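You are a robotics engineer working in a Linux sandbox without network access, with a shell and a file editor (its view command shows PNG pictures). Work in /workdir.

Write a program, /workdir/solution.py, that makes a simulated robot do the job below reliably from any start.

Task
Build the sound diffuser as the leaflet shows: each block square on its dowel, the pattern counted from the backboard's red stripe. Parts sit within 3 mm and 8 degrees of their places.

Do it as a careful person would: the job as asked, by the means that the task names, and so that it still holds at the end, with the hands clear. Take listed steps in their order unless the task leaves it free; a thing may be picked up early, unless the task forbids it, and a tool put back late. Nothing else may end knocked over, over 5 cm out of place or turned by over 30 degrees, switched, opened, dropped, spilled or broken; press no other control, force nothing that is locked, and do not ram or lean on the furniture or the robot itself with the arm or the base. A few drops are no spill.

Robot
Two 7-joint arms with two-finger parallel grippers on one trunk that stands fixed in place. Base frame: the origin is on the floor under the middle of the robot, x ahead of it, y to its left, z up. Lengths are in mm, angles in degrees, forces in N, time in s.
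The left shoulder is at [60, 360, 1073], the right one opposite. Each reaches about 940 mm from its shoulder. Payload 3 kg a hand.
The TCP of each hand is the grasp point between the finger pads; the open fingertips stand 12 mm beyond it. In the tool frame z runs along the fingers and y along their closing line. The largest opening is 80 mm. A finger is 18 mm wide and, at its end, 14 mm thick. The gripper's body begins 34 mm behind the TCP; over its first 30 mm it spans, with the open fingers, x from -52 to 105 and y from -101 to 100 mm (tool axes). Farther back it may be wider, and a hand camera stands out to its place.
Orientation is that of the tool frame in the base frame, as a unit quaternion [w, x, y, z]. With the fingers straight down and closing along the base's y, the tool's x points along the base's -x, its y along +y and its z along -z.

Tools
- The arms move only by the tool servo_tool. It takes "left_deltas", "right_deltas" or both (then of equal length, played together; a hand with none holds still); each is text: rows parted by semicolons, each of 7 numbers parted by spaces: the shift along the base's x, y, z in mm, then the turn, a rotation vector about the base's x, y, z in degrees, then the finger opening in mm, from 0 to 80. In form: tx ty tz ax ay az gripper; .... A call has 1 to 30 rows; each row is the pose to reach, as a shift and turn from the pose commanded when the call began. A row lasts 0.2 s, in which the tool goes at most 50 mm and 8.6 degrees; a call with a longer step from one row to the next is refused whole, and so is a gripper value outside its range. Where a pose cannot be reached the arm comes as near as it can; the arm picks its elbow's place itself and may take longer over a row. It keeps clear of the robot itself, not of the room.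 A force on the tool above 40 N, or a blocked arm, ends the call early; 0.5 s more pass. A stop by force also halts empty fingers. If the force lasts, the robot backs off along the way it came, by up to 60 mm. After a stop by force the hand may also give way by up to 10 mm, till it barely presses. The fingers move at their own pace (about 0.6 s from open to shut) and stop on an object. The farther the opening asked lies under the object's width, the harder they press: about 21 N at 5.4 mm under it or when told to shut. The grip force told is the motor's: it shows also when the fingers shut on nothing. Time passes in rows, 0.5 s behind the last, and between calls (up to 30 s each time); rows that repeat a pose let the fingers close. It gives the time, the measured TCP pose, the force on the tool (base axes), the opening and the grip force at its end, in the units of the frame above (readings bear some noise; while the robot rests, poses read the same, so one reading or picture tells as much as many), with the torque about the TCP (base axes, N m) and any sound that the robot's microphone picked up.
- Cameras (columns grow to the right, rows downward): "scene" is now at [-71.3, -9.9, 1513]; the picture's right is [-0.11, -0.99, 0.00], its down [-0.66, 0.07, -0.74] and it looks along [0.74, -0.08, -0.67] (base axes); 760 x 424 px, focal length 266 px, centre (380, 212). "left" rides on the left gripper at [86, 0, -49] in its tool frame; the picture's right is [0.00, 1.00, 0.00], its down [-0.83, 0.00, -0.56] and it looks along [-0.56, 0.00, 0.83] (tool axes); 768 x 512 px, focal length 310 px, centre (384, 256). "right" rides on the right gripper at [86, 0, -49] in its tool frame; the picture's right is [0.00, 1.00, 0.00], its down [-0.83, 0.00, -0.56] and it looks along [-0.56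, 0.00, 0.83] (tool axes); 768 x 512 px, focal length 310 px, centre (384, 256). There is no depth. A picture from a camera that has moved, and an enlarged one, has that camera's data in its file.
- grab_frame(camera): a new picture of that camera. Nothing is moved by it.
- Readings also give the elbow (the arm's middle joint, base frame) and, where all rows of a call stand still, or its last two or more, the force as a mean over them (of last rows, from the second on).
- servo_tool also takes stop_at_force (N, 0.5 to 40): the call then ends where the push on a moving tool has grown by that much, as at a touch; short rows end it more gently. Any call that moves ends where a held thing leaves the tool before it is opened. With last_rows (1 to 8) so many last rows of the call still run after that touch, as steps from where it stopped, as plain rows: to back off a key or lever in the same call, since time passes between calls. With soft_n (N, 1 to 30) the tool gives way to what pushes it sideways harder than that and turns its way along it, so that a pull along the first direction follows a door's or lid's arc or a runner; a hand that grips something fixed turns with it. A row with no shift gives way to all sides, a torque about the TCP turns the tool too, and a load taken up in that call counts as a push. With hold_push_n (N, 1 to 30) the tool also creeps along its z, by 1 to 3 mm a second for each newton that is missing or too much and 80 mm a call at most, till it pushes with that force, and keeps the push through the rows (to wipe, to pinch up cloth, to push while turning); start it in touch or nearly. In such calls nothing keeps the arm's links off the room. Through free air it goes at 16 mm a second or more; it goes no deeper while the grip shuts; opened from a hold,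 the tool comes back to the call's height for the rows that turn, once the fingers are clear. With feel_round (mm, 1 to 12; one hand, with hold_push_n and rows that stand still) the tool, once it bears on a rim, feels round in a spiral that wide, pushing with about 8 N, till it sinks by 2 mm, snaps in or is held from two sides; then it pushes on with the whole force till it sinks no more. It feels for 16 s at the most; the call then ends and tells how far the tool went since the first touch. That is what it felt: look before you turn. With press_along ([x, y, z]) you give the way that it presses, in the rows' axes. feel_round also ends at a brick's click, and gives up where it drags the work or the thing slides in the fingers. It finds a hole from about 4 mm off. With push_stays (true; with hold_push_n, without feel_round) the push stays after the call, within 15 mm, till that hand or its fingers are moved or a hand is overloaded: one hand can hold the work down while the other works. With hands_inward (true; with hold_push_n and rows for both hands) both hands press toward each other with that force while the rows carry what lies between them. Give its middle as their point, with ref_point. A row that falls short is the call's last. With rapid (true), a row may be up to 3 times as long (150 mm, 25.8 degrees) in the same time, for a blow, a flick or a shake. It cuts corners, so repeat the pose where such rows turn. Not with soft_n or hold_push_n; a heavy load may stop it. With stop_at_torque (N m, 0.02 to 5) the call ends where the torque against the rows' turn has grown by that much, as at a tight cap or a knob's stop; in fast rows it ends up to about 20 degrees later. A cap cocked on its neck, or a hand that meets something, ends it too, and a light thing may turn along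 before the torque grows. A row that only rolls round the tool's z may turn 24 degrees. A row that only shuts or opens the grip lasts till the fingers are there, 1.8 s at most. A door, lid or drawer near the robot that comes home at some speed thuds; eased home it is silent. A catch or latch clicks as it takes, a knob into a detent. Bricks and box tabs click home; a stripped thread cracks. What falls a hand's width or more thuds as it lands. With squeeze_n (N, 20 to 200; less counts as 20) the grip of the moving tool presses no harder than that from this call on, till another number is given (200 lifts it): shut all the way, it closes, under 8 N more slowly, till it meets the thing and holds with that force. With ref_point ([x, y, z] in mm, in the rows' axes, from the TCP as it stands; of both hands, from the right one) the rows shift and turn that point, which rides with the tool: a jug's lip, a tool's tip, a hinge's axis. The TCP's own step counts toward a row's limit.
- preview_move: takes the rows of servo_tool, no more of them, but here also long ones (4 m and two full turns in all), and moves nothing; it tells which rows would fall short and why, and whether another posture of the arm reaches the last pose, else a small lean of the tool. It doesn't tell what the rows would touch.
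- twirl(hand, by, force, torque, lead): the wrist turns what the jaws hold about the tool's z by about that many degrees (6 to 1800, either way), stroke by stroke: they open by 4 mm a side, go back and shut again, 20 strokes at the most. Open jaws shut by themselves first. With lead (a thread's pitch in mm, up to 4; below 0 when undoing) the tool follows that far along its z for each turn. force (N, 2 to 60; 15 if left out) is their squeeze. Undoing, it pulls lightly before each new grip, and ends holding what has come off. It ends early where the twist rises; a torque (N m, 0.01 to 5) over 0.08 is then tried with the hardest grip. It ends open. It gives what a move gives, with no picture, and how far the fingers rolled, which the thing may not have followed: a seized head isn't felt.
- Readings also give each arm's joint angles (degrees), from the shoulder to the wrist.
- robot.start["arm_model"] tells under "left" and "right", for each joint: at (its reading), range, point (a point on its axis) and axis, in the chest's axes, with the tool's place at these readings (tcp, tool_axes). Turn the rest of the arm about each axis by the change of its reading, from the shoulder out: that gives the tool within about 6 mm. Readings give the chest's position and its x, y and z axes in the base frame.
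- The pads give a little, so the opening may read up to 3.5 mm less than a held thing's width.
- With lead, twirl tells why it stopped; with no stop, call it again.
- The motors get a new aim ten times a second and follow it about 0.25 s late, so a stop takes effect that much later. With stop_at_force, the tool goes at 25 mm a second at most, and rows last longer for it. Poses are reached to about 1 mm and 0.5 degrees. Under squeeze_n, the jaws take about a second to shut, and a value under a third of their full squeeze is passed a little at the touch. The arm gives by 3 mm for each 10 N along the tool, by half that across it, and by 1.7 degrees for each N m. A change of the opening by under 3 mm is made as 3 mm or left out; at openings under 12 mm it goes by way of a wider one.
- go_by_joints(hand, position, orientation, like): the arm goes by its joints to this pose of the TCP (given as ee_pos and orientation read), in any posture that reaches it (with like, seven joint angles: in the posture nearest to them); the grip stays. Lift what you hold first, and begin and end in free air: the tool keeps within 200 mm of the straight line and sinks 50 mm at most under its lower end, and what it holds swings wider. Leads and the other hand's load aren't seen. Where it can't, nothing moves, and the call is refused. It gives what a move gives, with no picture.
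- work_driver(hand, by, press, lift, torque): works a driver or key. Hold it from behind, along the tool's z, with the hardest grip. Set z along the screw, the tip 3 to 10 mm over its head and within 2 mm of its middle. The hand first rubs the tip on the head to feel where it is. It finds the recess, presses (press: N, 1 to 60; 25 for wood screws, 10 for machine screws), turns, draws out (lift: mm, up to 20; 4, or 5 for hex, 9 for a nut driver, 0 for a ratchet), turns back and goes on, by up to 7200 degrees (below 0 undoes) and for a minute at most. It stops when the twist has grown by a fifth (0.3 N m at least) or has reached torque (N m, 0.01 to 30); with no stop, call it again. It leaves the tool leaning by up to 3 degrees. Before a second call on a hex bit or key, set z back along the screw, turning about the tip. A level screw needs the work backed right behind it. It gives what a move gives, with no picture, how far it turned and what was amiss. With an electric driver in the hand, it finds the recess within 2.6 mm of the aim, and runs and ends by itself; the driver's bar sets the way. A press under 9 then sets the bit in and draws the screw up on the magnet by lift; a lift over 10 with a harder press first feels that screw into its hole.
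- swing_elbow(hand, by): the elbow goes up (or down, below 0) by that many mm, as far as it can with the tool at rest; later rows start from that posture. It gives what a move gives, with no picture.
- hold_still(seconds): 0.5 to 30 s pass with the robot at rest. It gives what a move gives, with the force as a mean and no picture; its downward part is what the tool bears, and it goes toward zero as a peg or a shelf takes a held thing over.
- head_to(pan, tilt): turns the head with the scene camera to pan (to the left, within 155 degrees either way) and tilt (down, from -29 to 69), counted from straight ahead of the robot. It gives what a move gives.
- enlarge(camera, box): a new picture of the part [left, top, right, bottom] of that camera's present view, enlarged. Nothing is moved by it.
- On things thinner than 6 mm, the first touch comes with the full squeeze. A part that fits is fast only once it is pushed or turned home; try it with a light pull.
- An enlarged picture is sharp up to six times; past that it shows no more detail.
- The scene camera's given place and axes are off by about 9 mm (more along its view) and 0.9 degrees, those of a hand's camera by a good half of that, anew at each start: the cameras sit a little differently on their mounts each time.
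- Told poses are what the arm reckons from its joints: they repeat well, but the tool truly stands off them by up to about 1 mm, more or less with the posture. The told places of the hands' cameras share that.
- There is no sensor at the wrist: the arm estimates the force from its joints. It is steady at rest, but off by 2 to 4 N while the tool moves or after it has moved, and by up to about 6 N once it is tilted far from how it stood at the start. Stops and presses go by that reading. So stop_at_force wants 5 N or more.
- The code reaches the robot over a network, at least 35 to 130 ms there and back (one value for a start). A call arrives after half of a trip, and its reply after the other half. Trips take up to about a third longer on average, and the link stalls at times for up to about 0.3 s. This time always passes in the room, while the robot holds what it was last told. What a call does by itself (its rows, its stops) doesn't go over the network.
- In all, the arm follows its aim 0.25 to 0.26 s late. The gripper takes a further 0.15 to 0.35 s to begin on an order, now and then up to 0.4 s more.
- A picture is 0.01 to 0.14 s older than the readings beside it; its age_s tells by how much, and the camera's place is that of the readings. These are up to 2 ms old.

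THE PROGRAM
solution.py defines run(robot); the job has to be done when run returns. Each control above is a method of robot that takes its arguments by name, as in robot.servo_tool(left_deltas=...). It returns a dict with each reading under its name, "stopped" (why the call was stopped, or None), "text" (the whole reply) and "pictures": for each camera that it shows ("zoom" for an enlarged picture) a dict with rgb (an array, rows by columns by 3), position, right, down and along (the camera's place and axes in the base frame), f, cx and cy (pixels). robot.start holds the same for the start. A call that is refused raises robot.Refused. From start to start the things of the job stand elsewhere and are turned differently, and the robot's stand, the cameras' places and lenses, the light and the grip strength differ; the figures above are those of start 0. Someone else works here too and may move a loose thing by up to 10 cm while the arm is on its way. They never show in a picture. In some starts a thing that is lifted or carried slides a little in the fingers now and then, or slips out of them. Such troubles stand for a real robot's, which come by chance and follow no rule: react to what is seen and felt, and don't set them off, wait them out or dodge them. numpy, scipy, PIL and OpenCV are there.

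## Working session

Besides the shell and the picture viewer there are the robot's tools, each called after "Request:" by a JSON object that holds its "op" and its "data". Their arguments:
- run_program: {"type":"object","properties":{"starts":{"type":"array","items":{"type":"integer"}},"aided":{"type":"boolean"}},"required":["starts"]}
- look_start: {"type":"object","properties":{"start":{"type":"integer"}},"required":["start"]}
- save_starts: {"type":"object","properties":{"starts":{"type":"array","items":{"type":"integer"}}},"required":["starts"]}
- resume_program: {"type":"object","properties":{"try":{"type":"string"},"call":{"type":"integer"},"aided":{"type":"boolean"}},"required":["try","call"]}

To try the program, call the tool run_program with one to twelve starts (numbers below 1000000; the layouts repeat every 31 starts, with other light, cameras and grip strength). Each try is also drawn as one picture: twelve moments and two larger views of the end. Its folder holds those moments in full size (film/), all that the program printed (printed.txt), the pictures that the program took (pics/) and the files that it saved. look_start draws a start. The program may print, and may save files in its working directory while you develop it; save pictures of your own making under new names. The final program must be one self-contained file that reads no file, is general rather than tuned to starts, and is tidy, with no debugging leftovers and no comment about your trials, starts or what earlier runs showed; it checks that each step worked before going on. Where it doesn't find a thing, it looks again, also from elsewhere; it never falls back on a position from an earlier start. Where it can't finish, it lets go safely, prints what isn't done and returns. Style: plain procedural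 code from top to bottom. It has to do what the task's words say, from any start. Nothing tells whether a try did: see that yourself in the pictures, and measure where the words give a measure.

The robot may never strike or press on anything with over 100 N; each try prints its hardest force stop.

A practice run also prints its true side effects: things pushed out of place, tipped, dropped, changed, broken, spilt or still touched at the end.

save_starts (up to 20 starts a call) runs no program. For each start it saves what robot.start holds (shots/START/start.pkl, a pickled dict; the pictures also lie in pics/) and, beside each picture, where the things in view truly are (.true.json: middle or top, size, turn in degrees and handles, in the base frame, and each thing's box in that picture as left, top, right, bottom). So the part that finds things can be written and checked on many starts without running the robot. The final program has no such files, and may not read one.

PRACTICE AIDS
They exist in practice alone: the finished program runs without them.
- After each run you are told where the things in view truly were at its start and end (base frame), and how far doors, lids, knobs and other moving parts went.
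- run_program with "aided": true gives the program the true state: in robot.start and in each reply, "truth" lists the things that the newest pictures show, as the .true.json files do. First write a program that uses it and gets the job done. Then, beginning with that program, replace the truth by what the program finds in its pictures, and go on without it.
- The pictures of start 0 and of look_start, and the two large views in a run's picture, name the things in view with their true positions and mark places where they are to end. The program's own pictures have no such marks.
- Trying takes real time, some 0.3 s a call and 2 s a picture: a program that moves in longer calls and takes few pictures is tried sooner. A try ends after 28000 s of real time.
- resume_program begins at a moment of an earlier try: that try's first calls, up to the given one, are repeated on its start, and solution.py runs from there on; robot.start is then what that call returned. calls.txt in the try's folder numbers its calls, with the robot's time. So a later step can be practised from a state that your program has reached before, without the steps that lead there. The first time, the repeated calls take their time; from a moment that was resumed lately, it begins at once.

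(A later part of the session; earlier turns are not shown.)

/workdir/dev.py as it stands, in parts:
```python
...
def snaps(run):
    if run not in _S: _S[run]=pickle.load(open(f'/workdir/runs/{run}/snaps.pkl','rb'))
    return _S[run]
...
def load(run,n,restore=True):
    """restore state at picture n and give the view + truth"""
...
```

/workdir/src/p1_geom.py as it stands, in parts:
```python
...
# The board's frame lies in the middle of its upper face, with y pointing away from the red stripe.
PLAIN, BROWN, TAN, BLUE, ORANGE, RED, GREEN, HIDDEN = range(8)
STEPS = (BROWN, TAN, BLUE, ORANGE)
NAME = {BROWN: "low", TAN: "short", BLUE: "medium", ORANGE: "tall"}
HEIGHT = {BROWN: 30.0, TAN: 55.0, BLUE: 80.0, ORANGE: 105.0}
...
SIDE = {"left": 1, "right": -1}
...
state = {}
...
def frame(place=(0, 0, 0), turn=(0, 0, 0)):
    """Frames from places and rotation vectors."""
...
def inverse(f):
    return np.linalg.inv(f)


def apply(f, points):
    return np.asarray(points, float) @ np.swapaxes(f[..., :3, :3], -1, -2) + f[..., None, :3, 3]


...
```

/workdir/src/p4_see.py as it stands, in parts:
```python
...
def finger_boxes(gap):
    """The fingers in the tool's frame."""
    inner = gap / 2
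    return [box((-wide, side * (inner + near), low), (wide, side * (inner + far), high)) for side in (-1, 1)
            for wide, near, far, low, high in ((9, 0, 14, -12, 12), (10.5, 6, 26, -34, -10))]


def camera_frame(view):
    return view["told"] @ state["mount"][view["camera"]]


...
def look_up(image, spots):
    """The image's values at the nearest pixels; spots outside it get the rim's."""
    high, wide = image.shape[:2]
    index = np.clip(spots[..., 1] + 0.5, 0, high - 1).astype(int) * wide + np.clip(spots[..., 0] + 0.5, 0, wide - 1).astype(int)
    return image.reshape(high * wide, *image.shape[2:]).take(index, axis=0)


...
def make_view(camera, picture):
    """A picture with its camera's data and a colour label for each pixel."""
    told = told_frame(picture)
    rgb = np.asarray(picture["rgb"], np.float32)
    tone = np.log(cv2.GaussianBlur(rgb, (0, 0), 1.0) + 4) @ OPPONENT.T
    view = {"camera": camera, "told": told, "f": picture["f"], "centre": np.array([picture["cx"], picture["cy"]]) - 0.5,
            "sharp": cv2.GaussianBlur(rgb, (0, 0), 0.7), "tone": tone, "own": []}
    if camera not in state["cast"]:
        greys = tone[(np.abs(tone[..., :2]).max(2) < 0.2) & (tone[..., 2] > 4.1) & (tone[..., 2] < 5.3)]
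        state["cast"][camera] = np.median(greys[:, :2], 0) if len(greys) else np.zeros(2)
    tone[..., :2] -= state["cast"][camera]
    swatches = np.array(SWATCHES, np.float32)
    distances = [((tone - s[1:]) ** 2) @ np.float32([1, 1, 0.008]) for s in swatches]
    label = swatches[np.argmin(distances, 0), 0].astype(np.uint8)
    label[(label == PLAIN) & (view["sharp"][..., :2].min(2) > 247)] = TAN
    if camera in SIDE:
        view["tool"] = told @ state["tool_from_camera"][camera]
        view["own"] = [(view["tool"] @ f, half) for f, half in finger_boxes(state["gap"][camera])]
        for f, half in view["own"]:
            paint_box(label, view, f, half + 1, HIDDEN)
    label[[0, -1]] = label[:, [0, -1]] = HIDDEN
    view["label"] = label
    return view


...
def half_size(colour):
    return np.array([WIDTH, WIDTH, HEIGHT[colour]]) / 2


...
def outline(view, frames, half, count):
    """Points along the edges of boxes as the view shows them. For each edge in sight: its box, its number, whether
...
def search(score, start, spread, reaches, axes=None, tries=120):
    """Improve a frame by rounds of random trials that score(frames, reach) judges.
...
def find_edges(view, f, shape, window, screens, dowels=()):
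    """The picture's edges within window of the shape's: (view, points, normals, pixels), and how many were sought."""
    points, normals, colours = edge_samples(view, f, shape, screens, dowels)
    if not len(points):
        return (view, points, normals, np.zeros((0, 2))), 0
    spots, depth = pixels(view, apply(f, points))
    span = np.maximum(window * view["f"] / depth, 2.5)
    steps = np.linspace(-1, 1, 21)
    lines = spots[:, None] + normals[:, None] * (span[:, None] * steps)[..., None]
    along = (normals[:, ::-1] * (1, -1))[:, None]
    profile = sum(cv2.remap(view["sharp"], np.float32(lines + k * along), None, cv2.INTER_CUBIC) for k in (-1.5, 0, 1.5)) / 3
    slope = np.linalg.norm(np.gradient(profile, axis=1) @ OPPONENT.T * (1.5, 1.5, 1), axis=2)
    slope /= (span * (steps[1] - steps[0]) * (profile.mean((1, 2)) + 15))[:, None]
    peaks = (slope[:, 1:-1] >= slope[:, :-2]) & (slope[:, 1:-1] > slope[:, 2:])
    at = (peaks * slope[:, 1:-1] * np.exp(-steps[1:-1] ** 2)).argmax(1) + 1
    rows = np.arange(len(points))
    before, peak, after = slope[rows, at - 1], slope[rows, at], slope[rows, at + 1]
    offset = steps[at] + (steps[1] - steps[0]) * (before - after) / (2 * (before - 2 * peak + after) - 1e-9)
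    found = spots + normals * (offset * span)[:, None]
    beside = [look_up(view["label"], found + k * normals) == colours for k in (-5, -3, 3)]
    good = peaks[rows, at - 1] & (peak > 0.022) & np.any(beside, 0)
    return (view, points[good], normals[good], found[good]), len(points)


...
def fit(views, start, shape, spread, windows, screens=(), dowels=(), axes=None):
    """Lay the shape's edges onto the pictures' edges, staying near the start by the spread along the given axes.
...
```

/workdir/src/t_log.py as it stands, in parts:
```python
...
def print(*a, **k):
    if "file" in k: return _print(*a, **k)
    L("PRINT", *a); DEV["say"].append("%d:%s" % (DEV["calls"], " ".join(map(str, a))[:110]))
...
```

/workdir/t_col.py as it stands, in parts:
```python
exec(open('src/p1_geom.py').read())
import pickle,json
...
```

Request:
{"op": "resume_program", "data": {"try": "010_start26", "call": 131, "aided": true}}

```text
start 26: the program ran to its end; ended at 251 s after 8 calls; force stops 0; side effects: none; picture: runs/011_start26/film.png
truly, at the start (base frame, mm): dowel backboard middle [764.0, 32.0, 756.0], turned 1.0 degrees; low block middle [580.0, 327.0, 762.0], turned 180.0 degrees; low block middle [703.0, 266.0, 764.0], turned -87.0 degrees; low block middle [650.0, -439.0, 755.0], turned -88.0 degrees; low block middle [716.0, -285.0, 764.0], turned -23.0 degrees; short block middle [606.0, -7.0, 767.0], turned -153.0 degrees; short block middle [699.0, 344.0, 776.0], turned -88.0 degrees; short block middle [599.0, -126.0, 767.0], turned -94.0 degrees; short block middle [704.0, -211.0, 776.0], turned -93.0 degrees; medium block middle [777.0, 348.0, 789.0], turned -83.0 degrees; medium block middle [610.0, 155.0, 780.0], turned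 115.0 degrees; medium block middle [782.0, -211.0, 789.0], turned -86.0 degrees; medium block middle [764.0, -136.0, 780.0], turned -56.0 degrees; tall block middle [781.0, 270.0, 801.0], turned -88.0 degrees; tall block middle [918.0, 391.0, 792.0], turned -109.0 degrees; tall block middle [782.0, -289.0, 801.0], turned -85.0 degrees
truly, at the end (base frame, mm): dowel backboard middle [764.0, 32.0, 756.0], turned 1.0 degrees; low block middle [580.0, 327.0, 762.0], turned 180.0 degrees; low block middle [703.0, 266.0, 764.0], turned -87.0 degrees; low block middle [687.0, -440.0, 755.0], turned 73.0 degrees; low block middle [716.0, -285.0, 764.0], turned -23.0 degrees; short block middle [606.0, -7.0, 767.0], turned -153.0 degrees; short block middle [699.0, 344.0, 776.0], turned -88.0 degrees; short block middle [599.0, -126.0, 767.0], turned -94.0 degrees; short block middle [704.0, -211.0, 776.0], turned -93.0 degrees; medium block middle [777.0, 348.0, 789.0], turned -83.0 degrees; medium block middle [610.0, 155.0, 780.0], turned 115.0 degrees; medium block middle [782.0, -211.0, 789.0], turned -86.0 degrees; medium block middle [764.0, -136.0, 780.0], turned -56.0 degrees; tall block middle [781.0, 270.0, 801.0], turned -88.0 degrees; tall block middle [918.0, 391.0, 792.0], turned -109.0 degrees; tall block middle [782.0, -289.0, 801.0], turned -85.0 degrees
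shut [ 642.  -461.7  760.7] 43.7 19.0 None [643.0, -461.0, 755.0] 1 150.0
lift [ 641.3 -462.1  790.2] 43.7 19.5 None [643.0, -461.0, 785.0] 1 150.0
lift2 [ 641.2 -461.7  830.8] 40.6 0.2 stopped in row 4 (right hand): the held  [687.0, -440.0, 755.0] 0 73.0
later [ 641.2 -461.6  830.8] 40.6 0.0 None [687.0, -440.0, 755.0] 0 73.0
```

```bash
cd /workdir && cat > mk_slip.sh <<'E'
cat > solution.py <<EOF
import numpy as np
def run(robot):
    H="$1"; G=$2; kw=dict($3)
    def show(tag, r):
        g=robot.grab_frame(camera=H); T=g["truth"]; T=T["things"] if isinstance(T,dict) else T
        p=np.array(r[H+"_ee_pos"]); t=min((t for t in T if "low" in t["name"]), key=lambda t: np.linalg.norm(p-t["centre"]))
        print(tag, r["clock"], p, r[H+"_finger_gap"], r[H+"_finger_force"], str(r["stopped"])[:20], t["centre"], t["tilt"], t["yaw"])
    def go(zs): return robot.servo_tool(**{H+"_deltas": "; ".join("0 0 %g 0 0 0 %g" % (z, G) for z in zs)}, **kw)
    r=go([0]*5); show("shut", r); print(r[H+"_orientation"])
    for i in range(7):
        r=go([$4]); show("lift", r)
        if r["stopped"]: break
    show("later", robot.hold_still(seconds=1))
EOF
E
sh mk_slip.sh right 42.6 "" 10
```

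```text
(no output)
```

Request:
{"op": "resume_program", "data": {"try": "010_start26", "call": 131, "aided": true}}

```text
start 26: the program ran to its end; ended at 254 s after 18 calls; force stops 0; side effects: diffuser low is still touched; picture: runs/012_start26/film.png
truly, at the start (base frame, mm): dowel backboard middle [764.0, 32.0, 756.0], turned 1.0 degrees; low block middle [580.0, 327.0, 762.0], turned 180.0 degrees; low block middle [703.0, 266.0, 764.0], turned -87.0 degrees; low block middle [650.0, -439.0, 755.0], turned -88.0 degrees; low block middle [716.0, -285.0, 764.0], turned -23.0 degrees; short block middle [606.0, -7.0, 767.0], turned -153.0 degrees; short block middle [699.0, 344.0, 776.0], turned -88.0 degrees; short block middle [599.0, -126.0, 767.0], turned -94.0 degrees; short block middle [704.0, -211.0, 776.0], turned -93.0 degrees; medium block middle [777.0, 348.0, 789.0], turned -83.0 degrees; medium block middle [610.0, 155.0, 780.0], turned 115.0 degrees; medium block middle [782.0, -211.0, 789.0], turned -86.0 degrees; medium block middle [764.0, -136.0, 780.0], turned -56.0 degrees; tall block middle [781.0, 270.0, 801.0], turned -88.0 degrees; tall block middle [918.0, 391.0, 792.0], turned -109.0 degrees; tall block middle [782.0, -289.0, 801.0], turned -85.0 degrees
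truly, at the end (base frame, mm): dowel backboard middle [764.0, 32.0, 756.0], turned 1.0 degrees; low block middle [580.0, 327.0, 762.0], turned 180.0 degrees; low block middle [703.0, 266.0, 764.0], turned -87.0 degrees; low block middle [643.0, -460.0, 825.0], turned 150.0 degrees; low block middle [716.0, -285.0, 764.0], turned -23.0 degrees; short block middle [606.0, -7.0, 767.0], turned -153.0 degrees; short block middle [699.0, 344.0, 776.0], turned -88.0 degrees; short block middle [599.0, -126.0, 767.0], turned -94.0 degrees; short block middle [704.0, -211.0, 776.0], turned -93.0 degrees; medium block middle [777.0, 348.0, 789.0], turned -83.0 degrees; medium block middle [610.0, 155.0, 780.0], turned 115.0 degrees; medium block middle [782.0, -211.0, 789.0], turned -86.0 degrees; medium block middle [764.0, -136.0, 780.0], turned -56.0 degrees; tall block middle [781.0, 270.0, 801.0], turned -88.0 degrees; tall block middle [918.0, 391.0, 792.0], turned -109.0 degrees; tall block middle [782.0, -289.0, 801.0], turned -85.0 degrees
shut 246.4 [ 642.  -461.7  760.8] 43.7 18.5 None [643.0, -461.0, 755.0] 1 150.0
[-0.102, -0.495, 0.861, -0.056]
lift 247.2 [ 641.6 -461.5  770.8] 43.7 19.1 None [643.0, -460.0, 765.0] 1 150.0
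lift 248.1 [ 641.3 -461.9  780.1] 43.7 18.2 None [643.0, -461.0, 775.0] 1 150.0
lift 249.0 [ 641.3 -461.9  789.8] 43.7 19.1 None [643.0, -461.0, 785.0] 1 150.0
lift 249.9 [ 641.7 -461.8  800.4] 43.7 18.6 None [643.0, -461.0, 795.0] 1 150.0
lift 250.8 [ 641.6 -461.6  809.9] 43.7 18.7 None [643.0, -460.0, 805.0] 1 150.0
lift 251.6 [ 641.5 -461.8  820.3] 43.7 18.7 None [643.0, -460.0, 815.0] 1 150.0
lift 252.5 [ 641.2 -461.9  829.6] 43.7 18.5 None [643.0, -461.0, 825.0] 1 150.0
later 254.2 [ 641.5 -461.6  829.9] 43.7 18.5 None [643.0, -460.0, 825.0] 1 150.0
```

```bash
cd /workdir && sh mk_slip.sh right 42.6 "" 7.5,15,22.5,30
```

```text
(no output)
```

Request:
{"op": "resume_program", "data": {"try": "010_start26", "call": 131, "aided": true}}

```text
start 26: the program ran to its end; ended at 258 s after 18 calls; force stops 0; side effects: diffuser low is still touched; picture: runs/013_start26/film.png
truly, at the start (base frame, mm): dowel backboard middle [764.0, 32.0, 756.0], turned 1.0 degrees; low block middle [580.0, 327.0, 762.0], turned 180.0 degrees; low block middle [703.0, 266.0, 764.0], turned -87.0 degrees; low block middle [650.0, -439.0, 755.0], turned -88.0 degrees; low block middle [716.0, -285.0, 764.0], turned -23.0 degrees; short block middle [606.0, -7.0, 767.0], turned -153.0 degrees; short block middle [699.0, 344.0, 776.0], turned -88.0 degrees; short block middle [599.0, -126.0, 767.0], turned -94.0 degrees; short block middle [704.0, -211.0, 776.0], turned -93.0 degrees; medium block middle [777.0, 348.0, 789.0], turned -83.0 degrees; medium block middle [610.0, 155.0, 780.0], turned 115.0 degrees; medium block middle [782.0, -211.0, 789.0], turned -86.0 degrees; medium block middle [764.0, -136.0, 780.0], turned -56.0 degrees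; tall block middle [781.0, 270.0, 801.0], turned -88.0 degrees; tall block middle [918.0, 391.0, 792.0], turned -109.0 degrees; tall block middle [782.0, -289.0, 801.0], turned -85.0 degrees
truly, at the end (base frame, mm): dowel backboard middle [764.0, 32.0, 756.0], turned 1.0 degrees; low block middle [580.0, 327.0, 762.0], turned 180.0 degrees; low block middle [703.0, 266.0, 764.0], turned -87.0 degrees; low block middle [643.0, -460.0, 965.0], turned 150.0 degrees; low block middle [716.0, -285.0, 764.0], turned -23.0 degrees; short block middle [606.0, -7.0, 767.0], turned -153.0 degrees; short block middle [699.0, 344.0, 776.0], turned -88.0 degrees; short block middle [599.0, -126.0, 767.0], turned -94.0 degrees; short block middle [704.0, -211.0, 776.0], turned -93.0 degrees; medium block middle [777.0, 348.0, 789.0], turned -83.0 degrees; medium block middle [610.0, 155.0, 780.0], turned 115.0 degrees; medium block middle [782.0, -211.0, 789.0], turned -86.0 degrees; medium block middle [764.0, -136.0, 780.0], turned -56.0 degrees; tall block middle [781.0, 270.0, 801.0], turned -88.0 degrees; tall block middle [918.0, 391.0, 792.0], turned -109.0 degrees; tall block middle [782.0, -289.0, 801.0], turned -85.0 degrees
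shut 246.4 [ 642.  -461.7  760.8] 43.7 18.5 None [643.0, -461.0, 755.0] 1 150.0
[-0.102, -0.495, 0.861, -0.056]
lift 247.9 [ 641.3 -462.1  790.2] 43.7 19.1 None [643.0, -461.0, 785.0] 1 150.0
lift 249.3 [ 641.7 -461.6  820.5] 43.7 18.2 None [643.0, -460.0, 815.0] 1 150.0
lift 250.8 [ 641.4 -462.3  849.8] 43.7 19.1 None [643.0, -461.0, 845.0] 1 150.0
lift 252.3 [ 641.5 -462.   880.9] 43.7 18.6 None [643.0, -461.0, 876.0] 1 150.0
lift 253.8 [ 641.2 -461.9  910.5] 43.7 18.6 None [642.0, -461.0, 906.0] 1 150.0
lift 255.2 [ 641.9 -461.6  940.3] 43.7 18.6 None [643.0, -460.0, 935.0] 1 150.0
lift 256.7 [ 641.7 -461.8  970.3] 43.7 18.5 None [643.0, -461.0, 965.0] 1 150.0
later 258.4 [ 641.8 -461.7  970.2] 43.7 19.1 None [643.0, -460.0, 965.0] 1 150.0
```

```bash
cd /workdir
grep -h -i "short\|commanded" runs/007_start3/printed.txt runs/006_start25/printed.txt | head -5 | cut -c1-300
python - <<'E'
p=open('src/p4_see.py').read()
p=p.replace('''        view["own"] = [(view["tool"] @ f, half) for f, half in finger_boxes(state["gap"][camera])]
''','''        view["own"] = [(view["tool"] @ f, half) for f, half in finger_boxes(state["gap"][camera])]
''')
p=p.replace('''    beside = [look_up(view["label"], found + k * normals) == colours for k in (-5, -3, 3)]
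''','''    beside = [(look_up(view["label"], found + k * normals) == colours) | (colours == ANY) for k in (-5, -3, 3)]
''')
open('src/p4_see.py','w').write(p)
p=open('src/p1_geom.py').read()
p=p.replace('GREEN, HIDDEN = range(8)','GREEN, HIDDEN, ANY = range(9)')
open('src/p1_geom.py','w').write(p)
E
cat >> src/p5_find.py <<'E'


def edge_score(view, colour, frames, reach):
    """How much more of the length of the block's edges, at each of the frames, lies on edges of the picture than not."""
    which, _, bounds, normal, spots, depth = outline(view, frames, half_size(colour), 10)
    across = normal[:, None] * (reach * view["f"] / depth)[..., None]
    near, far = ((look_up(view["tone"], spots - k * across) - look_up(view["tone"], spots + k * across)) for k in (1, 2.5))
    contrast, beyond = (np.sqrt(step ** 2 @ np.float32([2, 2, 1])) for step in (near, far - near))
    sharp = np.clip((contrast - 0.5 * beyond) / 0.12, 0, 1)
    wrong = np.isin(look_up(view["label"], spots - 2 * across), (PLAIN, GREEN, RED) + ((BLUE,) if colour != BLUE else STEPS[1::2]))
    shown = look_up(view["label"], spots) != HIDDEN
    length = np.linalg.norm(spots[:, -1] - spots[:, 0], axis=1)
    return np.bincount(which, (shown * (sharp - 0.4 - 0.3 * wrong * bounds[:, None])).mean(1) * length, len(frames))


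def fit_held(view, colour, expected, askew):
    """The frame of a block between the fingers, where it may have slid and turned, and the share of its edges that agree.
    The camera looks between the fingers, so they hide nothing of it."""
    view = dict(view, own=[], label=view["plain_label"])
    tool, shape, random = view["tool"], [(np.eye(4), half_size(colour), ANY)], np.random.default_rng(0)
    spread = np.array((4, 1, 4, 6, 6, 6) if askew else (4, 1, 4, 0.7, 4, 0.7))
    changes = random.normal(size=(6000, 6)) * spread * (1, 0.3, 1, 1, 2, 1) * random.choice((0.5, 1, 2), (6000, 1))
    changes[:, 3::2] *= askew
    trials = tool @ frame(changes[:, :3], changes[:, 3:]) @ inverse(tool) @ expected
    starts = [expected, *trials[np.argsort(-edge_score(view, colour, trials, 1.5))[:8]]]
    fits = [fit([view], start, shape, spread, (2.5, 1.5, 1), axes=tool) for start in starts]
    scores = edge_score(view, colour, np.array([f for f, _ in fits]), 0.8)
    scores[0] += 25
    return fits[scores.argmax()]
E
python - <<'E'
p=open('/workdir/src/p4_see.py').read()
p=p.replace('''    if camera in SIDE:
        view["tool"]''','''    label[[0, -1]] = label[:, [0, -1]] = HIDDEN
    view["label"], view["plain_label"] = label, label.copy()
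    if camera in SIDE:
        view["tool"]''').replace('''    label[[0, -1]] = label[:, [0, -1]] = HIDDEN
    view["label"] = label
    return view''','''    return view''')
open('/workdir/src/p4_see.py','w').write(p)
E
cat > t_held.py <<'E'
from dev import *
from multiprocessing import Pool
def go(a):
    run,n=a
    v,T=load(run,n); ld=state['load']; c=ld['block']['colour']; tool=v['tool']; f0=tool@inverse(ld['grip'])
    t=min((t for t in T if t['name'].startswith(NAME[c])),key=lambda t:np.linalg.norm(f0[:3,3]-t['centre']))
    e0=f0[:3,3]-t['centre']
    if np.linalg.norm(e0)>4.5: return None
    t0=time.time(); f,sh=fit_held(v,c,f0,False); dt=time.time()-t0; r=np.random.default_rng(n); bad=[]
    foot=lambda f:apply(f,[[0,0,-HEIGHT[c]/2]])[0]
    for k in range(3):
        ch=r.uniform(-1,1,6)*(7,0,8,0,15,0); g,s2=fit_held(v,c,tool@frame(ch[:3],ch[3:])@inverse(tool)@f0,False)
        bad.append(np.linalg.norm((foot(g)-foot(f))[:2]))
    return run,n,c,sh,np.linalg.norm((foot(f)-foot(f0))[:2]),bad,dt,(f[:3,3]-t['centre'])
if __name__=='__main__':
    jobs=[(r,n) for r in sys.argv[1:] for n,s in snaps(r).items() if n and s['state']['load'] and s['cam']!='scene'][::2]
    R=[r for r in Pool(2).map(go,jobs) if r]
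    print(len(R),'share',np.percentile([r[3] for r in R],[0,5,50]),'moved',np.percentile([r[4] for r in R],[50,90,100]),'recover',np.percentile([r[5] for r in R],[50,80,90,95,100]),'t',np.mean([r[6] for r in R]))
    for r in R:
        if r[4]>1.5 or max(r[5])>1.5 or r[3]<0.5: print(r[:3],'%.2f %.1f'%r[3:5],np.round(r[5],1),r[7].round(1))
E
export OMP_NUM_THREADS=1 OPENBLAS_NUM_THREADS=1; python t_held.py 010_start0 010_start12 010_start26
```

```text
(1, 0) [685.0, 48.3, 791.2] [-0.3, -0.8, -0.9] [0.08, 0.12, 0.04] 43.5 44.2 stopped in row 5 (left hand): the force on the tool changed by as much as was asked; the commanded pose now lies on the row's line, as far along as the tool got 21.6 ["stopped in row 5 (left hand): the force on the tool chan
(2, 0) [685.7, 48.9, 791.6] [-1.9, 0.4, 0.5] [-0.03, 0.29, -0.09] 43.5 44.3 stopped in row 5 (left hand): the force on the tool changed by as much as was asked; the commanded pose now lies on the row's line, as far along as the tool got 26.2 ["stopped in row 5 (left hand): the force on the tool chan
(3, 0) [687.0, 48.4, 792.9] [1.3, -0.1, 0.0] [0.04, 0.34, 0.07] 43.5 44.3 stopped in row 4 (left hand): the force on the tool changed by as much as was asked; the commanded pose now lies on the row's line, as far along as the tool got 30.5 ["stopped in row 4 (left hand): the force on the tool change
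(4, 0) [688.2, 48.9, 792.9] [0.6, -0.8, -0.6] [0.1, 0.16, 0.0] 43.5 44.2 stopped in row 5 (left hand): the force on the tool changed by as much as was asked; the commanded pose now lies on the row's line, as far along as the tool got 35.1 ["stopped in row 5 (left hand): the force on the tool changed
(-2, 0) [682.3, 48.5, 778.8] [0.6, 0.1, 0.4] [-0.05, 0.1, 0.08] 43.5 44.3 stopped in row 8 (left hand): the force on the tool changed by as much as was asked; the commanded pose now lies on the row's line, as far along as the tool got 40.5 ["stopped in row 8 (left hand): the force on the tool change
58 share [0.78 0.84 0.9 ] moved [0.29 1.31 1.73] recover [ 0.02  0.06  0.16  0.37 14.63] t 0.16810174234982195
('010_start12', 47, 2) 0.85 0.9 [14.6  0.  14.6] [-0.5 -0.4  0.2]
('010_start12', 53, 2) 0.89 0.7 [11.5  9.6  0. ] [-0.4  0.2  0.2]
('010_start26', 85, 1) 0.93 1.6 [0.  0.1 0. ] [-0.2  0.3 -2.1]
('010_start26', 94, 1) 0.91 1.7 [0.  0.2 0. ] [ 0.4  0.2 -2.2]
('010_start26', 100, 1) 0.90 1.7 [0. 0. 0.] [-0.1 -0.  -2.2]
('010_start26', 180, 1) 0.78 1.6 [0.  0.  0.3] [-0.8 -0.7  4.9]
```

```bash
cd /workdir && cat > summ.py <<'E'
import sys,re
for run in sys.argv[1:]:
    print('==',run); cur=''
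    for l in open(f'runs/{run}/log.txt'):
        w=l.split()
        if len(w)<3: continue
        if w[2]=='MOVE':
            if cur: print(cur)
            m=re.search(r'MOVE (\w+) (\w)\w+ \[\s*(-?\d+)\.\s+(-?\d+)\..*?-> (.*?) lean (\d+) (\d+) skew (\S+)',l); cur='%s %s %s (%s,%s)>%s %s/%s%s:'%(w[0],m[1][:3],m[2],m[3],m[4],re.sub(r'[ .]+',' ',m[5]),m[6],m[7],'' if m[8]=='0' else ' sk'+m[8])
        elif w[2]=='lower' and float(w[3])>0.5: cur+=' L'+w[3]
        elif w[2]=='PRINT': cur+=' !'+l.split('PRINT')[1].strip().replace('Trouble: ','')[:70]
        elif w[2]=='SURVEY': cur+=' [survey %s/%s]'%(w[6],w[9])
        elif w[2]=='seated': cur+=' ok' if 'True' in l else ' UNSEATED'+w[3]+w[4]
        elif w[2]=='pic' and w[4]=='held' and 'shift' in l:
            v=[float(x) for x in re.findall(r'-?\d+\.\d*',l.split('shift')[1].split('err')[0])]
            if max(map(abs,v[:3]))>2.5 or max(map(abs,v[3:6]))>3.5 or float(w[5])<0.6: cur+=' h%s(%s %.0f,%.0f,%.0f°)'%(w[3],w[5],v[0],v[2],v[4])
        elif w[2]=='pic' and w[4] in('evidence','board') and float(w[5])<0.45: cur+=' %s%s(%s)'%(w[4][0],w[3],w[5])
    print(cur)
E
python summ.py 010_start12 010_start0 | cut -c1-170 | head -42; sed -n '/^ 18[0-9] /p;/^ 19[0-9] /p' runs/010_start26/log.txt | cut -c1-120 | grep -v stop: | tail -9
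```

```text
== 010_start12
 [survey 16/0]
30 med r (859,-425)>[ 628 -532 784 ] 32/37 sk-24: h18(0.82 -6,5,-4°) L6.9
47 low r (592,138)>(3, 3) 30/29: ok
69 low l (573,-278)>(2, 0) 23/15: h27(0.57 0,0,0°) h27(0.59 -1,0,-1°) h27(0.46 -1,1,-6°) ok
99 sho l (700,296)>[644 588 772 ] 7/7: h31(0.57 -0,-0,0°) h31(0.57 -1,1,1°) h31(0.55 0,0,-0°) L8.1
114 low l (695,218)>(1, 1) 7/7: ok
134 sho r (647,-243)>[ 644 -676 772 ] 7/7: L7.0
152 low r (703,-363)>(0, 2) 7/7: ok
178 sho l (627,296)>(3, 1) 37/37: L14.3 L15.6 L16.1 L16.2 L15.7 ok
235 sho r (732,-498)>(2, 2) 30/29: L16.6 L16.6 ok
275 sho r (644,-676)>(1, 3) 7/7: ok
303 sho l (644,588)>(0, 0) 0/0: h69(0.33 0,-0,0°) h69(0.33 4,-3,-3°) h69(0.25 1,-0,-4°) h70(0.47 -0,0,-0°) h70(0.45 2,-2,-4°) h70(0.51 2,-1,-5°) L4.1 ok
324 med r (628,-533)>(3, 2) 37/37: L17.3 L6.0 ok
358 med l (801,405)>(2, 1) 15/15: L12.4 L15.6 L14.8 L12.3 L37.6 ok
409 med l (778,291)>(1, 0) 0/0: ok
426 med r (781,-261)>(0, 3) 7/7: ok
449 tal l (730,510)>(3, 0) 22/22: e98(0.36) ok
471 tal r (685,-134)>(2, 3) 22/22: ok
493 tal r (785,-330)>(1, 2) 14/15: h110(0.50 0,-1,0°) L13.6 h112(0.39 3,-4,-8°) L11.1 L9.9 L10.8 L13.0 h116(0.76 -4,4,1°) L9.8 L58.7 L10.2 L59.7 L9.6 !the tall block does
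602 tal r (627,-56)>(1, 2) 15/14: h140(0.47 -0,-1,1°) L13.7 h142(0.40 4,-5,-9°) L9.7 L12.5 h144(0.45 1,1,-2°) h144(0.83 -3,1,4°) L8.9 L8.8 L8.7 L8.6 L8.9 L8.7 L9.0 !the t
718 tal r (624,-52)>(1, 2) 15/14: h170(0.51 1,-0,1°) h171(0.44 4,-4,-6°) L11.3 L14.1 h173(0.64 -3,2,-0°) L11.0 h174(0.56 0,-0,-0°) L10.7 L10.2 L11.2 L13.2 L11.0 L11.0 L10
== 010_start0
 [survey 16/0]
30 low l (723,413)>[612 -10 757 ] 0/0: h18(0.57 0,-1,0°) h18(0.57 7,-5,1°) h18(0.66 3,-2,0°) L7.0
46 low r (613,-10)>(3, 3) 29/29: ok
72 sho l (704,299)>[644 422 770 ] 7/7: h26(0.57 0,-0,-1°) h26(0.57 4,-3,-2°) h26(0.59 1,-0,-2°) L8.1
91 low l (704,221)>(2, 0) 14/15: h30(0.49 -0,-0,0°) h30(0.56 2,-2,3°) h30(0.40 -2,-0,-1°) L11.0 L10.2 h32(0.52 0,-2,-3°) h32(0.54 7,-5,0°) h32(0.49 4,-4,-3°) L10.7 h33(0.
170 low l (780,39)>(2, 0) 10/14: ok
193 tal r (672,-466)>[ 612 -506 795 ] 0/0: L7.3
209 low r (752,-437)>(1, 1) 7/7: h62(0.59 0,-0,0°) h62(0.59 1,-0,-1°) ok
229 tal r (780,-341)>[ 644 -714 795 ] 0/0: h66(0.59 0,-0,1°) h66(0.46 1,0,-2°) h66(0.42 0,1,0°) L7.3
246 low r (702,-340)>(0, 2) 0/0: ok
267 sho r (581,-89)>(3, 1) 37/37: L3.6 ok
288 sho r (703,-262)>(2, 2) 15/15: h79(0.50 -0,-0,1°) h79(0.49 3,-2,-0°) h79(0.54 1,-1,0°) h80(0.48 0,-1,-2°) h80(0.49 -1,-0,-0°) h80(0.48 0,-1,-2°) ok
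314 sho r (734,137)>(1, 3) 30/30: L16.4 L15.7 ok
349 sho l (643,423)>(0, 0) 0/0: h91(0.59 -0,-0,0°) h92(0.59 0,-0,0°) L7.9 e93(0.10) UNSEATED(0,0) !the short block does not sit squarely [survey 16/7]
405 sho l (696,86)>[612 -42 764 ] 7/14: e110(0.38) h111(0.58 0,-0,-0°) h111(0.45 1,-1,-0°) h111(0.58 -1,0,3°) L7.5
423 sho r (613,-43)>(0, 0) 45/44: h114(0.57 2,0,0°) h114(0.50 -0,-1,-5°) h114(0.53 -1,-1,-6°) h115(0.57 0,0,0°) h115(0.50 -0,-1,-5°) h115(0.55 -1,-1,-6°) e116(0.28) ok
447 med r (596,138)>(3, 2) 30/29: ok
468 med r (781,-262)>(2, 1) 15/15: h124(0.56 0,-0,1°) L36.7 L36.8 L37.2 L8.1 ok
502 med l (792,314)>(1, 0) 0/0: h132(0.54 0,-1,-0°) L19.2 L21.6 L20.6 L17.7 h138(0.59 0,-0,0°) h138(0.54 1,-1,-1°) h138(0.54 0,0,0°) L20.2 L21.0 L21.3 L20.6 L18.8 !the me
 181  340.6   lower 0.0 [ 0.1 -0.4  0.1] [-0.1 -0.3  0.1]
 182  342.5   lower 14.5 [ 0.8  1.3 14.5] [-0.  -0.2  0.1]
 184  343.5   pic 62 held 0.78 shift [ 0.1 -0.  -0.1] turn [0.  0.  0.1] err [ 0.4  0.9 -2.2] dyaw -0.4 tilt 1
 184  343.5   pic 62 board 0.66 shift [-0.1  0.  -0.1] turn 0.05
 188  347.6   lower 0.0 [-0.7 -1.   0.3] [-0.  -0.1 -0.1]
 192  352.3   lower 15.0 [ 1.3  0.9 15. ] [0.1 0.2 0. ]
 194  353.3   pic 63 held 0.78 shift [-0.  -0.   0.1] turn [ 0.1 -0.  -0. ] err [ 0.2  0.7 -2.2] dyaw -0.3 tilt 1
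 194  353.3   pic 63 board 0.65 shift [-0.1 -0.2 -0. ] turn -0.00
 198  357.6   lower 0.0 [-0.1 -0.2 -0.8] [-0.   0.2  0. ]
```

```bash
cd /workdir; ls; cat build.sh; wc -l src/*.py; cat src/p1_geom.py src/p2*.py src/p3*.py
```

```text
__pycache__
base.py
build.sh
dev.py
mk_slip.sh
ov.py
pics
reach.py
runs
shots
solution.py
src
start0
stats.py
stats2.py
summ.py
t_cal.py
t_col.py
t_flat.py
t_h.py
t_held.py
t_hole.py
t_ik.py
t_l2.py
t_l3.py
t_leaf.py
t_plan.py
#!/bin/sh
# usage: build.sh [dev]
cd /workdir; cat src/p[0-9]*.py > solution.py; [ "$1" = dev ] && cat src/t_log.py >> solution.py; python -m py_compile solution.py && wc -l solution.py
   78 src/p1_geom.py
   67 src/p2_arm.py
   47 src/p3_move.py
  258 src/p4_see.py
  305 src/p5_find.py
   63 src/p6_leaflet.py
  274 src/p7_plan.py
  221 src/p8_work.py
  142 src/p9_run.py
   40 src/t_collect.py
   64 src/t_log.py
 1559 total
"""Build the skyline diffuser: read the leaflet, then set each block on its dowel, lowest blocks first."""
import itertools
from functools import partial

import cv2
import numpy as np
from scipy.optimize import least_squares, linear_sum_assignment
from scipy.spatial.transform import Rotation

# Lengths are in mm and angles in degrees. A frame is a 4 x 4 pose matrix; most helpers also take stacks of them.
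# A block's frame has its origin in the middle and its z from the hole to the top.
# The board's frame lies in the middle of its upper face, with y pointing away from the red stripe.
PLAIN, BROWN, TAN, BLUE, ORANGE, RED, GREEN, HIDDEN, ANY = range(9)
STEPS = (BROWN, TAN, BLUE, ORANGE)
NAME = {BROWN: "low", TAN: "short", BLUE: "medium", ORANGE: "tall"}
HEIGHT = {BROWN: 30.0, TAN: 55.0, BLUE: 80.0, ORANGE: 105.0}
WIDTH = 44.0
BOARD_THICK, DOWEL_HEIGHT, DOWEL_RADIUS, PITCH = 18.0, 14.0, 4.0, 46.0
DOWELS = {(row, col): np.array([(col - 1.5) * PITCH, (row - 1.5) * PITCH + 10.0, 0.0])
          for row in range(4) for col in range(4)}
SIDE = {"left": 1, "right": -1}
UP = np.array([0.0, 0.0, 1.0])

state = {}


class Trouble(Exception):
    """A step did not go as planned; the table has to be looked over again."""


# ---------------------------------------------------------------- frames

def frame(place=(0, 0, 0), turn=(0, 0, 0)):
    """Frames from places and rotation vectors."""
    place, turn = np.broadcast_arrays(np.asarray(place, float), np.asarray(turn, float))
    out = np.zeros(place.shape[:-1] + (4, 4))
    out[..., :3, :3] = Rotation.from_rotvec(np.radians(turn.reshape(-1, 3))).as_matrix().reshape(place.shape + (3,))
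    out[..., :3, 3] = place
    out[..., 3, 3] = 1
    return out


def inverse(f):
    return np.linalg.inv(f)


def apply(f, points):
    return np.asarray(points, float) @ np.swapaxes(f[..., :3, :3], -1, -2) + f[..., None, :3, 3]


def turn_between(a, b):
    """The rotation vector that turns frame a into frame b."""
    rel = b[..., :3, :3] @ np.swapaxes(a[..., :3, :3], -1, -2)
    return Rotation.from_matrix(rel.reshape(-1, 3, 3)).as_rotvec(degrees=True).reshape(rel.shape[:-1])


def nudged(f, change):
    """The frame shifted by change[:3] and turned about its own origin by change[3:], both in base axes."""
    change = np.asarray(change, float)
    out = frame(turn=change[..., 3:]) @ f
    out[..., :3, 3] = f[..., :3, 3] + change[..., :3]
    return out


def raised(f, by):
    out = np.array(f)
    out[..., 2, 3] += by
    return out


def heading_of(vector):
    return np.degrees(np.arctan2(vector[..., 1], vector[..., 0]))


def tool_frame(place, heading, lean):
    """A tool that points down, its camera side toward heading and its fingers leaning that way by lean."""
    return frame(place, UP * heading) @ frame(turn=(0, -lean, 0)) @ frame(turn=(180, 0, 0))


# ---------------------------------------------------------------- the arms' kinematics

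def arm_frames(hand, joints):
    """For rows of joint angles: the tool's frames, and a point on each joint's axis with its direction."""
    model = state["arms"][hand]
    turn = np.tile(np.eye(3), (len(joints), 1, 1))
    shift = np.tile(state["chest"], (len(joints), 1))
    points, axes = np.zeros((2, len(joints), 7, 3))
    for i in range(7):
        points[:, i] = turn @ model["point"][i] + shift
        axes[:, i] = turn @ model["axis"][i]
        cross = np.cross(np.eye(3), model["axis"][i])
        angle = np.radians(joints[:, i] - model["at"][i])[:, None, None]
        turn = turn @ (np.eye(3) + np.sin(angle) * cross + (1 - np.cos(angle)) * (cross @ cross))
        shift = points[:, i] - turn @ model["point"][i]
    tools = np.tile(np.eye(4), (len(joints), 1, 1))
    tools[:, :3, :3] = turn @ model["tool_axes"].T
    tools[:, :3, 3] = turn @ model["tcp"] + shift
    return tools, points, axes


def joint_limits(hand):
    """The joints' ranges with a margin, the elbow kept up and a little bent."""
    low, high = state["arms"][hand]["range"].T + [[7.0], [-7.0]]
    low[2], high[2], low[3] = -50.0, 50.0, 34.0
    return low, high


def converge(hand, tools, joints, rounds, pull=0.0, free_roll=False):
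    """Damped least-squares steps toward the tool frames. Gives the joint angles and which of them arrived."""
    low, high = joint_limits(hand)
    if free_roll:
        low[6], high[6] = -720.0, 720.0
    joints = np.clip(joints, low, high)
    for done in range(rounds + 1):
        now, points, axes = arm_frames(hand, joints)
        error = np.hstack([tools[:, :3, 3] - now[:, :3, 3], 200 * np.radians(turn_between(now, tools))])
        size = np.linalg.norm(error, axis=1)
        if done == rounds:
            break
        error *= np.minimum(1, 80 / np.maximum(size, 1e-9))[:, None]
        columns = np.concatenate([np.cross(axes, now[:, None, :3, 3] - points), 200 * axes], 2)
        wish = np.zeros_like(joints)
        wish[:, 2] = -pull * np.radians(joints[:, 2])
        for _ in range(2):
            rest = error - np.einsum("nji,nj->ni", columns, wish)
            normal = np.swapaxes(columns, 1, 2) @ columns + (9 + 8 * size)[:, None, None] * np.eye(6)
            step = np.degrees(wish + (columns @ np.linalg.solve(normal, rest[..., None]))[..., 0])
            pinned = ((joints <= low) & (step < 0)) | ((joints >= high) & (step > 0))
            columns = columns * ~pinned[..., None]
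        joints = np.clip(joints + step, low, high)
    return joints, size < 0.7


def solve_arm(hand, tools):
    """Elbow-up joint angles for each tool frame, and which frames are in reach."""
    model = state["arms"][hand]
    joints = np.tile([0.0, 35.0, 0.0, 85.0, 0.0, 55.0, 0.0], (len(tools), 1))
    joints[:, 0] = heading_of(tools[:, :3, 3] - state["chest"] - model["point"][0]) * model["axis"][0, 2]
    now, _, axes = arm_frames(hand, joints)
    roll = heading_of(tools[:, :3, 1]) - heading_of(now[:, :3, 1])
    joints[:, 6] = roll * np.sign(axes[:, 6, 2])
    joints, _ = converge(hand, tools, joints, 14, pull=0.3, free_roll=True)
    middle = model["range"][6].mean()
    joints[:, 6] = (joints[:, 6] - middle + 180) % 360 - 180 + middle
    return converge(hand, tools, joints, 10)

# ---------------------------------------------------------------- moving

def note(reply):
    """Keep the newest readings."""
    for hand in SIDE:
        if hand + "_ee_pos" in reply:
            w, x, y, z = reply[hand + "_orientation"]
            state["tool"][hand] = frame(reply[hand + "_ee_pos"], Rotation.from_quat([x, y, z, w]).as_rotvec(degrees=True))
            state["joints"][hand] = np.array(reply[hand + "_joint angles"], float)
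            state["gap"][hand] = reply[hand + "_finger_gap"]
    return reply


def send_rows(robot, hand, frames, **options):
    """One servo call through the frames. Gives the reason for a stop, or None."""
    aim = state["aim"][hand]
    rows = ["%.2f %.2f %.2f %.3f %.3f %.3f %.1f" % (*(f[:3, 3] - aim[:3, 3]), *turn_between(aim, f), state["opening"][hand])
            for f in frames]
    reply = note(robot.servo_tool(**{hand + "_deltas": "; ".join(rows)}, **options))
    tool = state["tool"][hand]
    miss = np.concatenate([tool[:3, 3] - frames[-1][:3, 3], turn_between(frames[-1], tool)])
    lost_track = reply["stopped"] or np.abs(miss).max() > 1.5
    state["aim"][hand] = tool if lost_track else nudged(frames[-1], 0.3 * miss)
    return reply["stopped"]


def glide(robot, hand, waypoints, step=40.0, rest=0, **options):
    """Move the tool straight from waypoint to waypoint. Gives the reason for a stop, or None."""
    frames, last = [], state["aim"][hand]
    for goal in waypoints:
        change = np.concatenate([goal[:3, 3] - last[:3, 3], turn_between(last, goal)])
        count = int(max(np.linalg.norm(change[:3]) / step, np.linalg.norm(change[3:]) / 8.0)) + 1
        frames += [nudged(last, change * (i + 1) / count) for i in range(count)]
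        last = goal
    frames += [last] * rest
    for first in range(0, len(frames), 21):
        stopped = send_rows(robot, hand, frames[first:first + 21], **options)
        if stopped:
            return stopped
    return None


def set_opening(robot, hand, opening):
    state["opening"][hand] = opening
    return glide(robot, hand, [state["aim"][hand]], rest=2)
```

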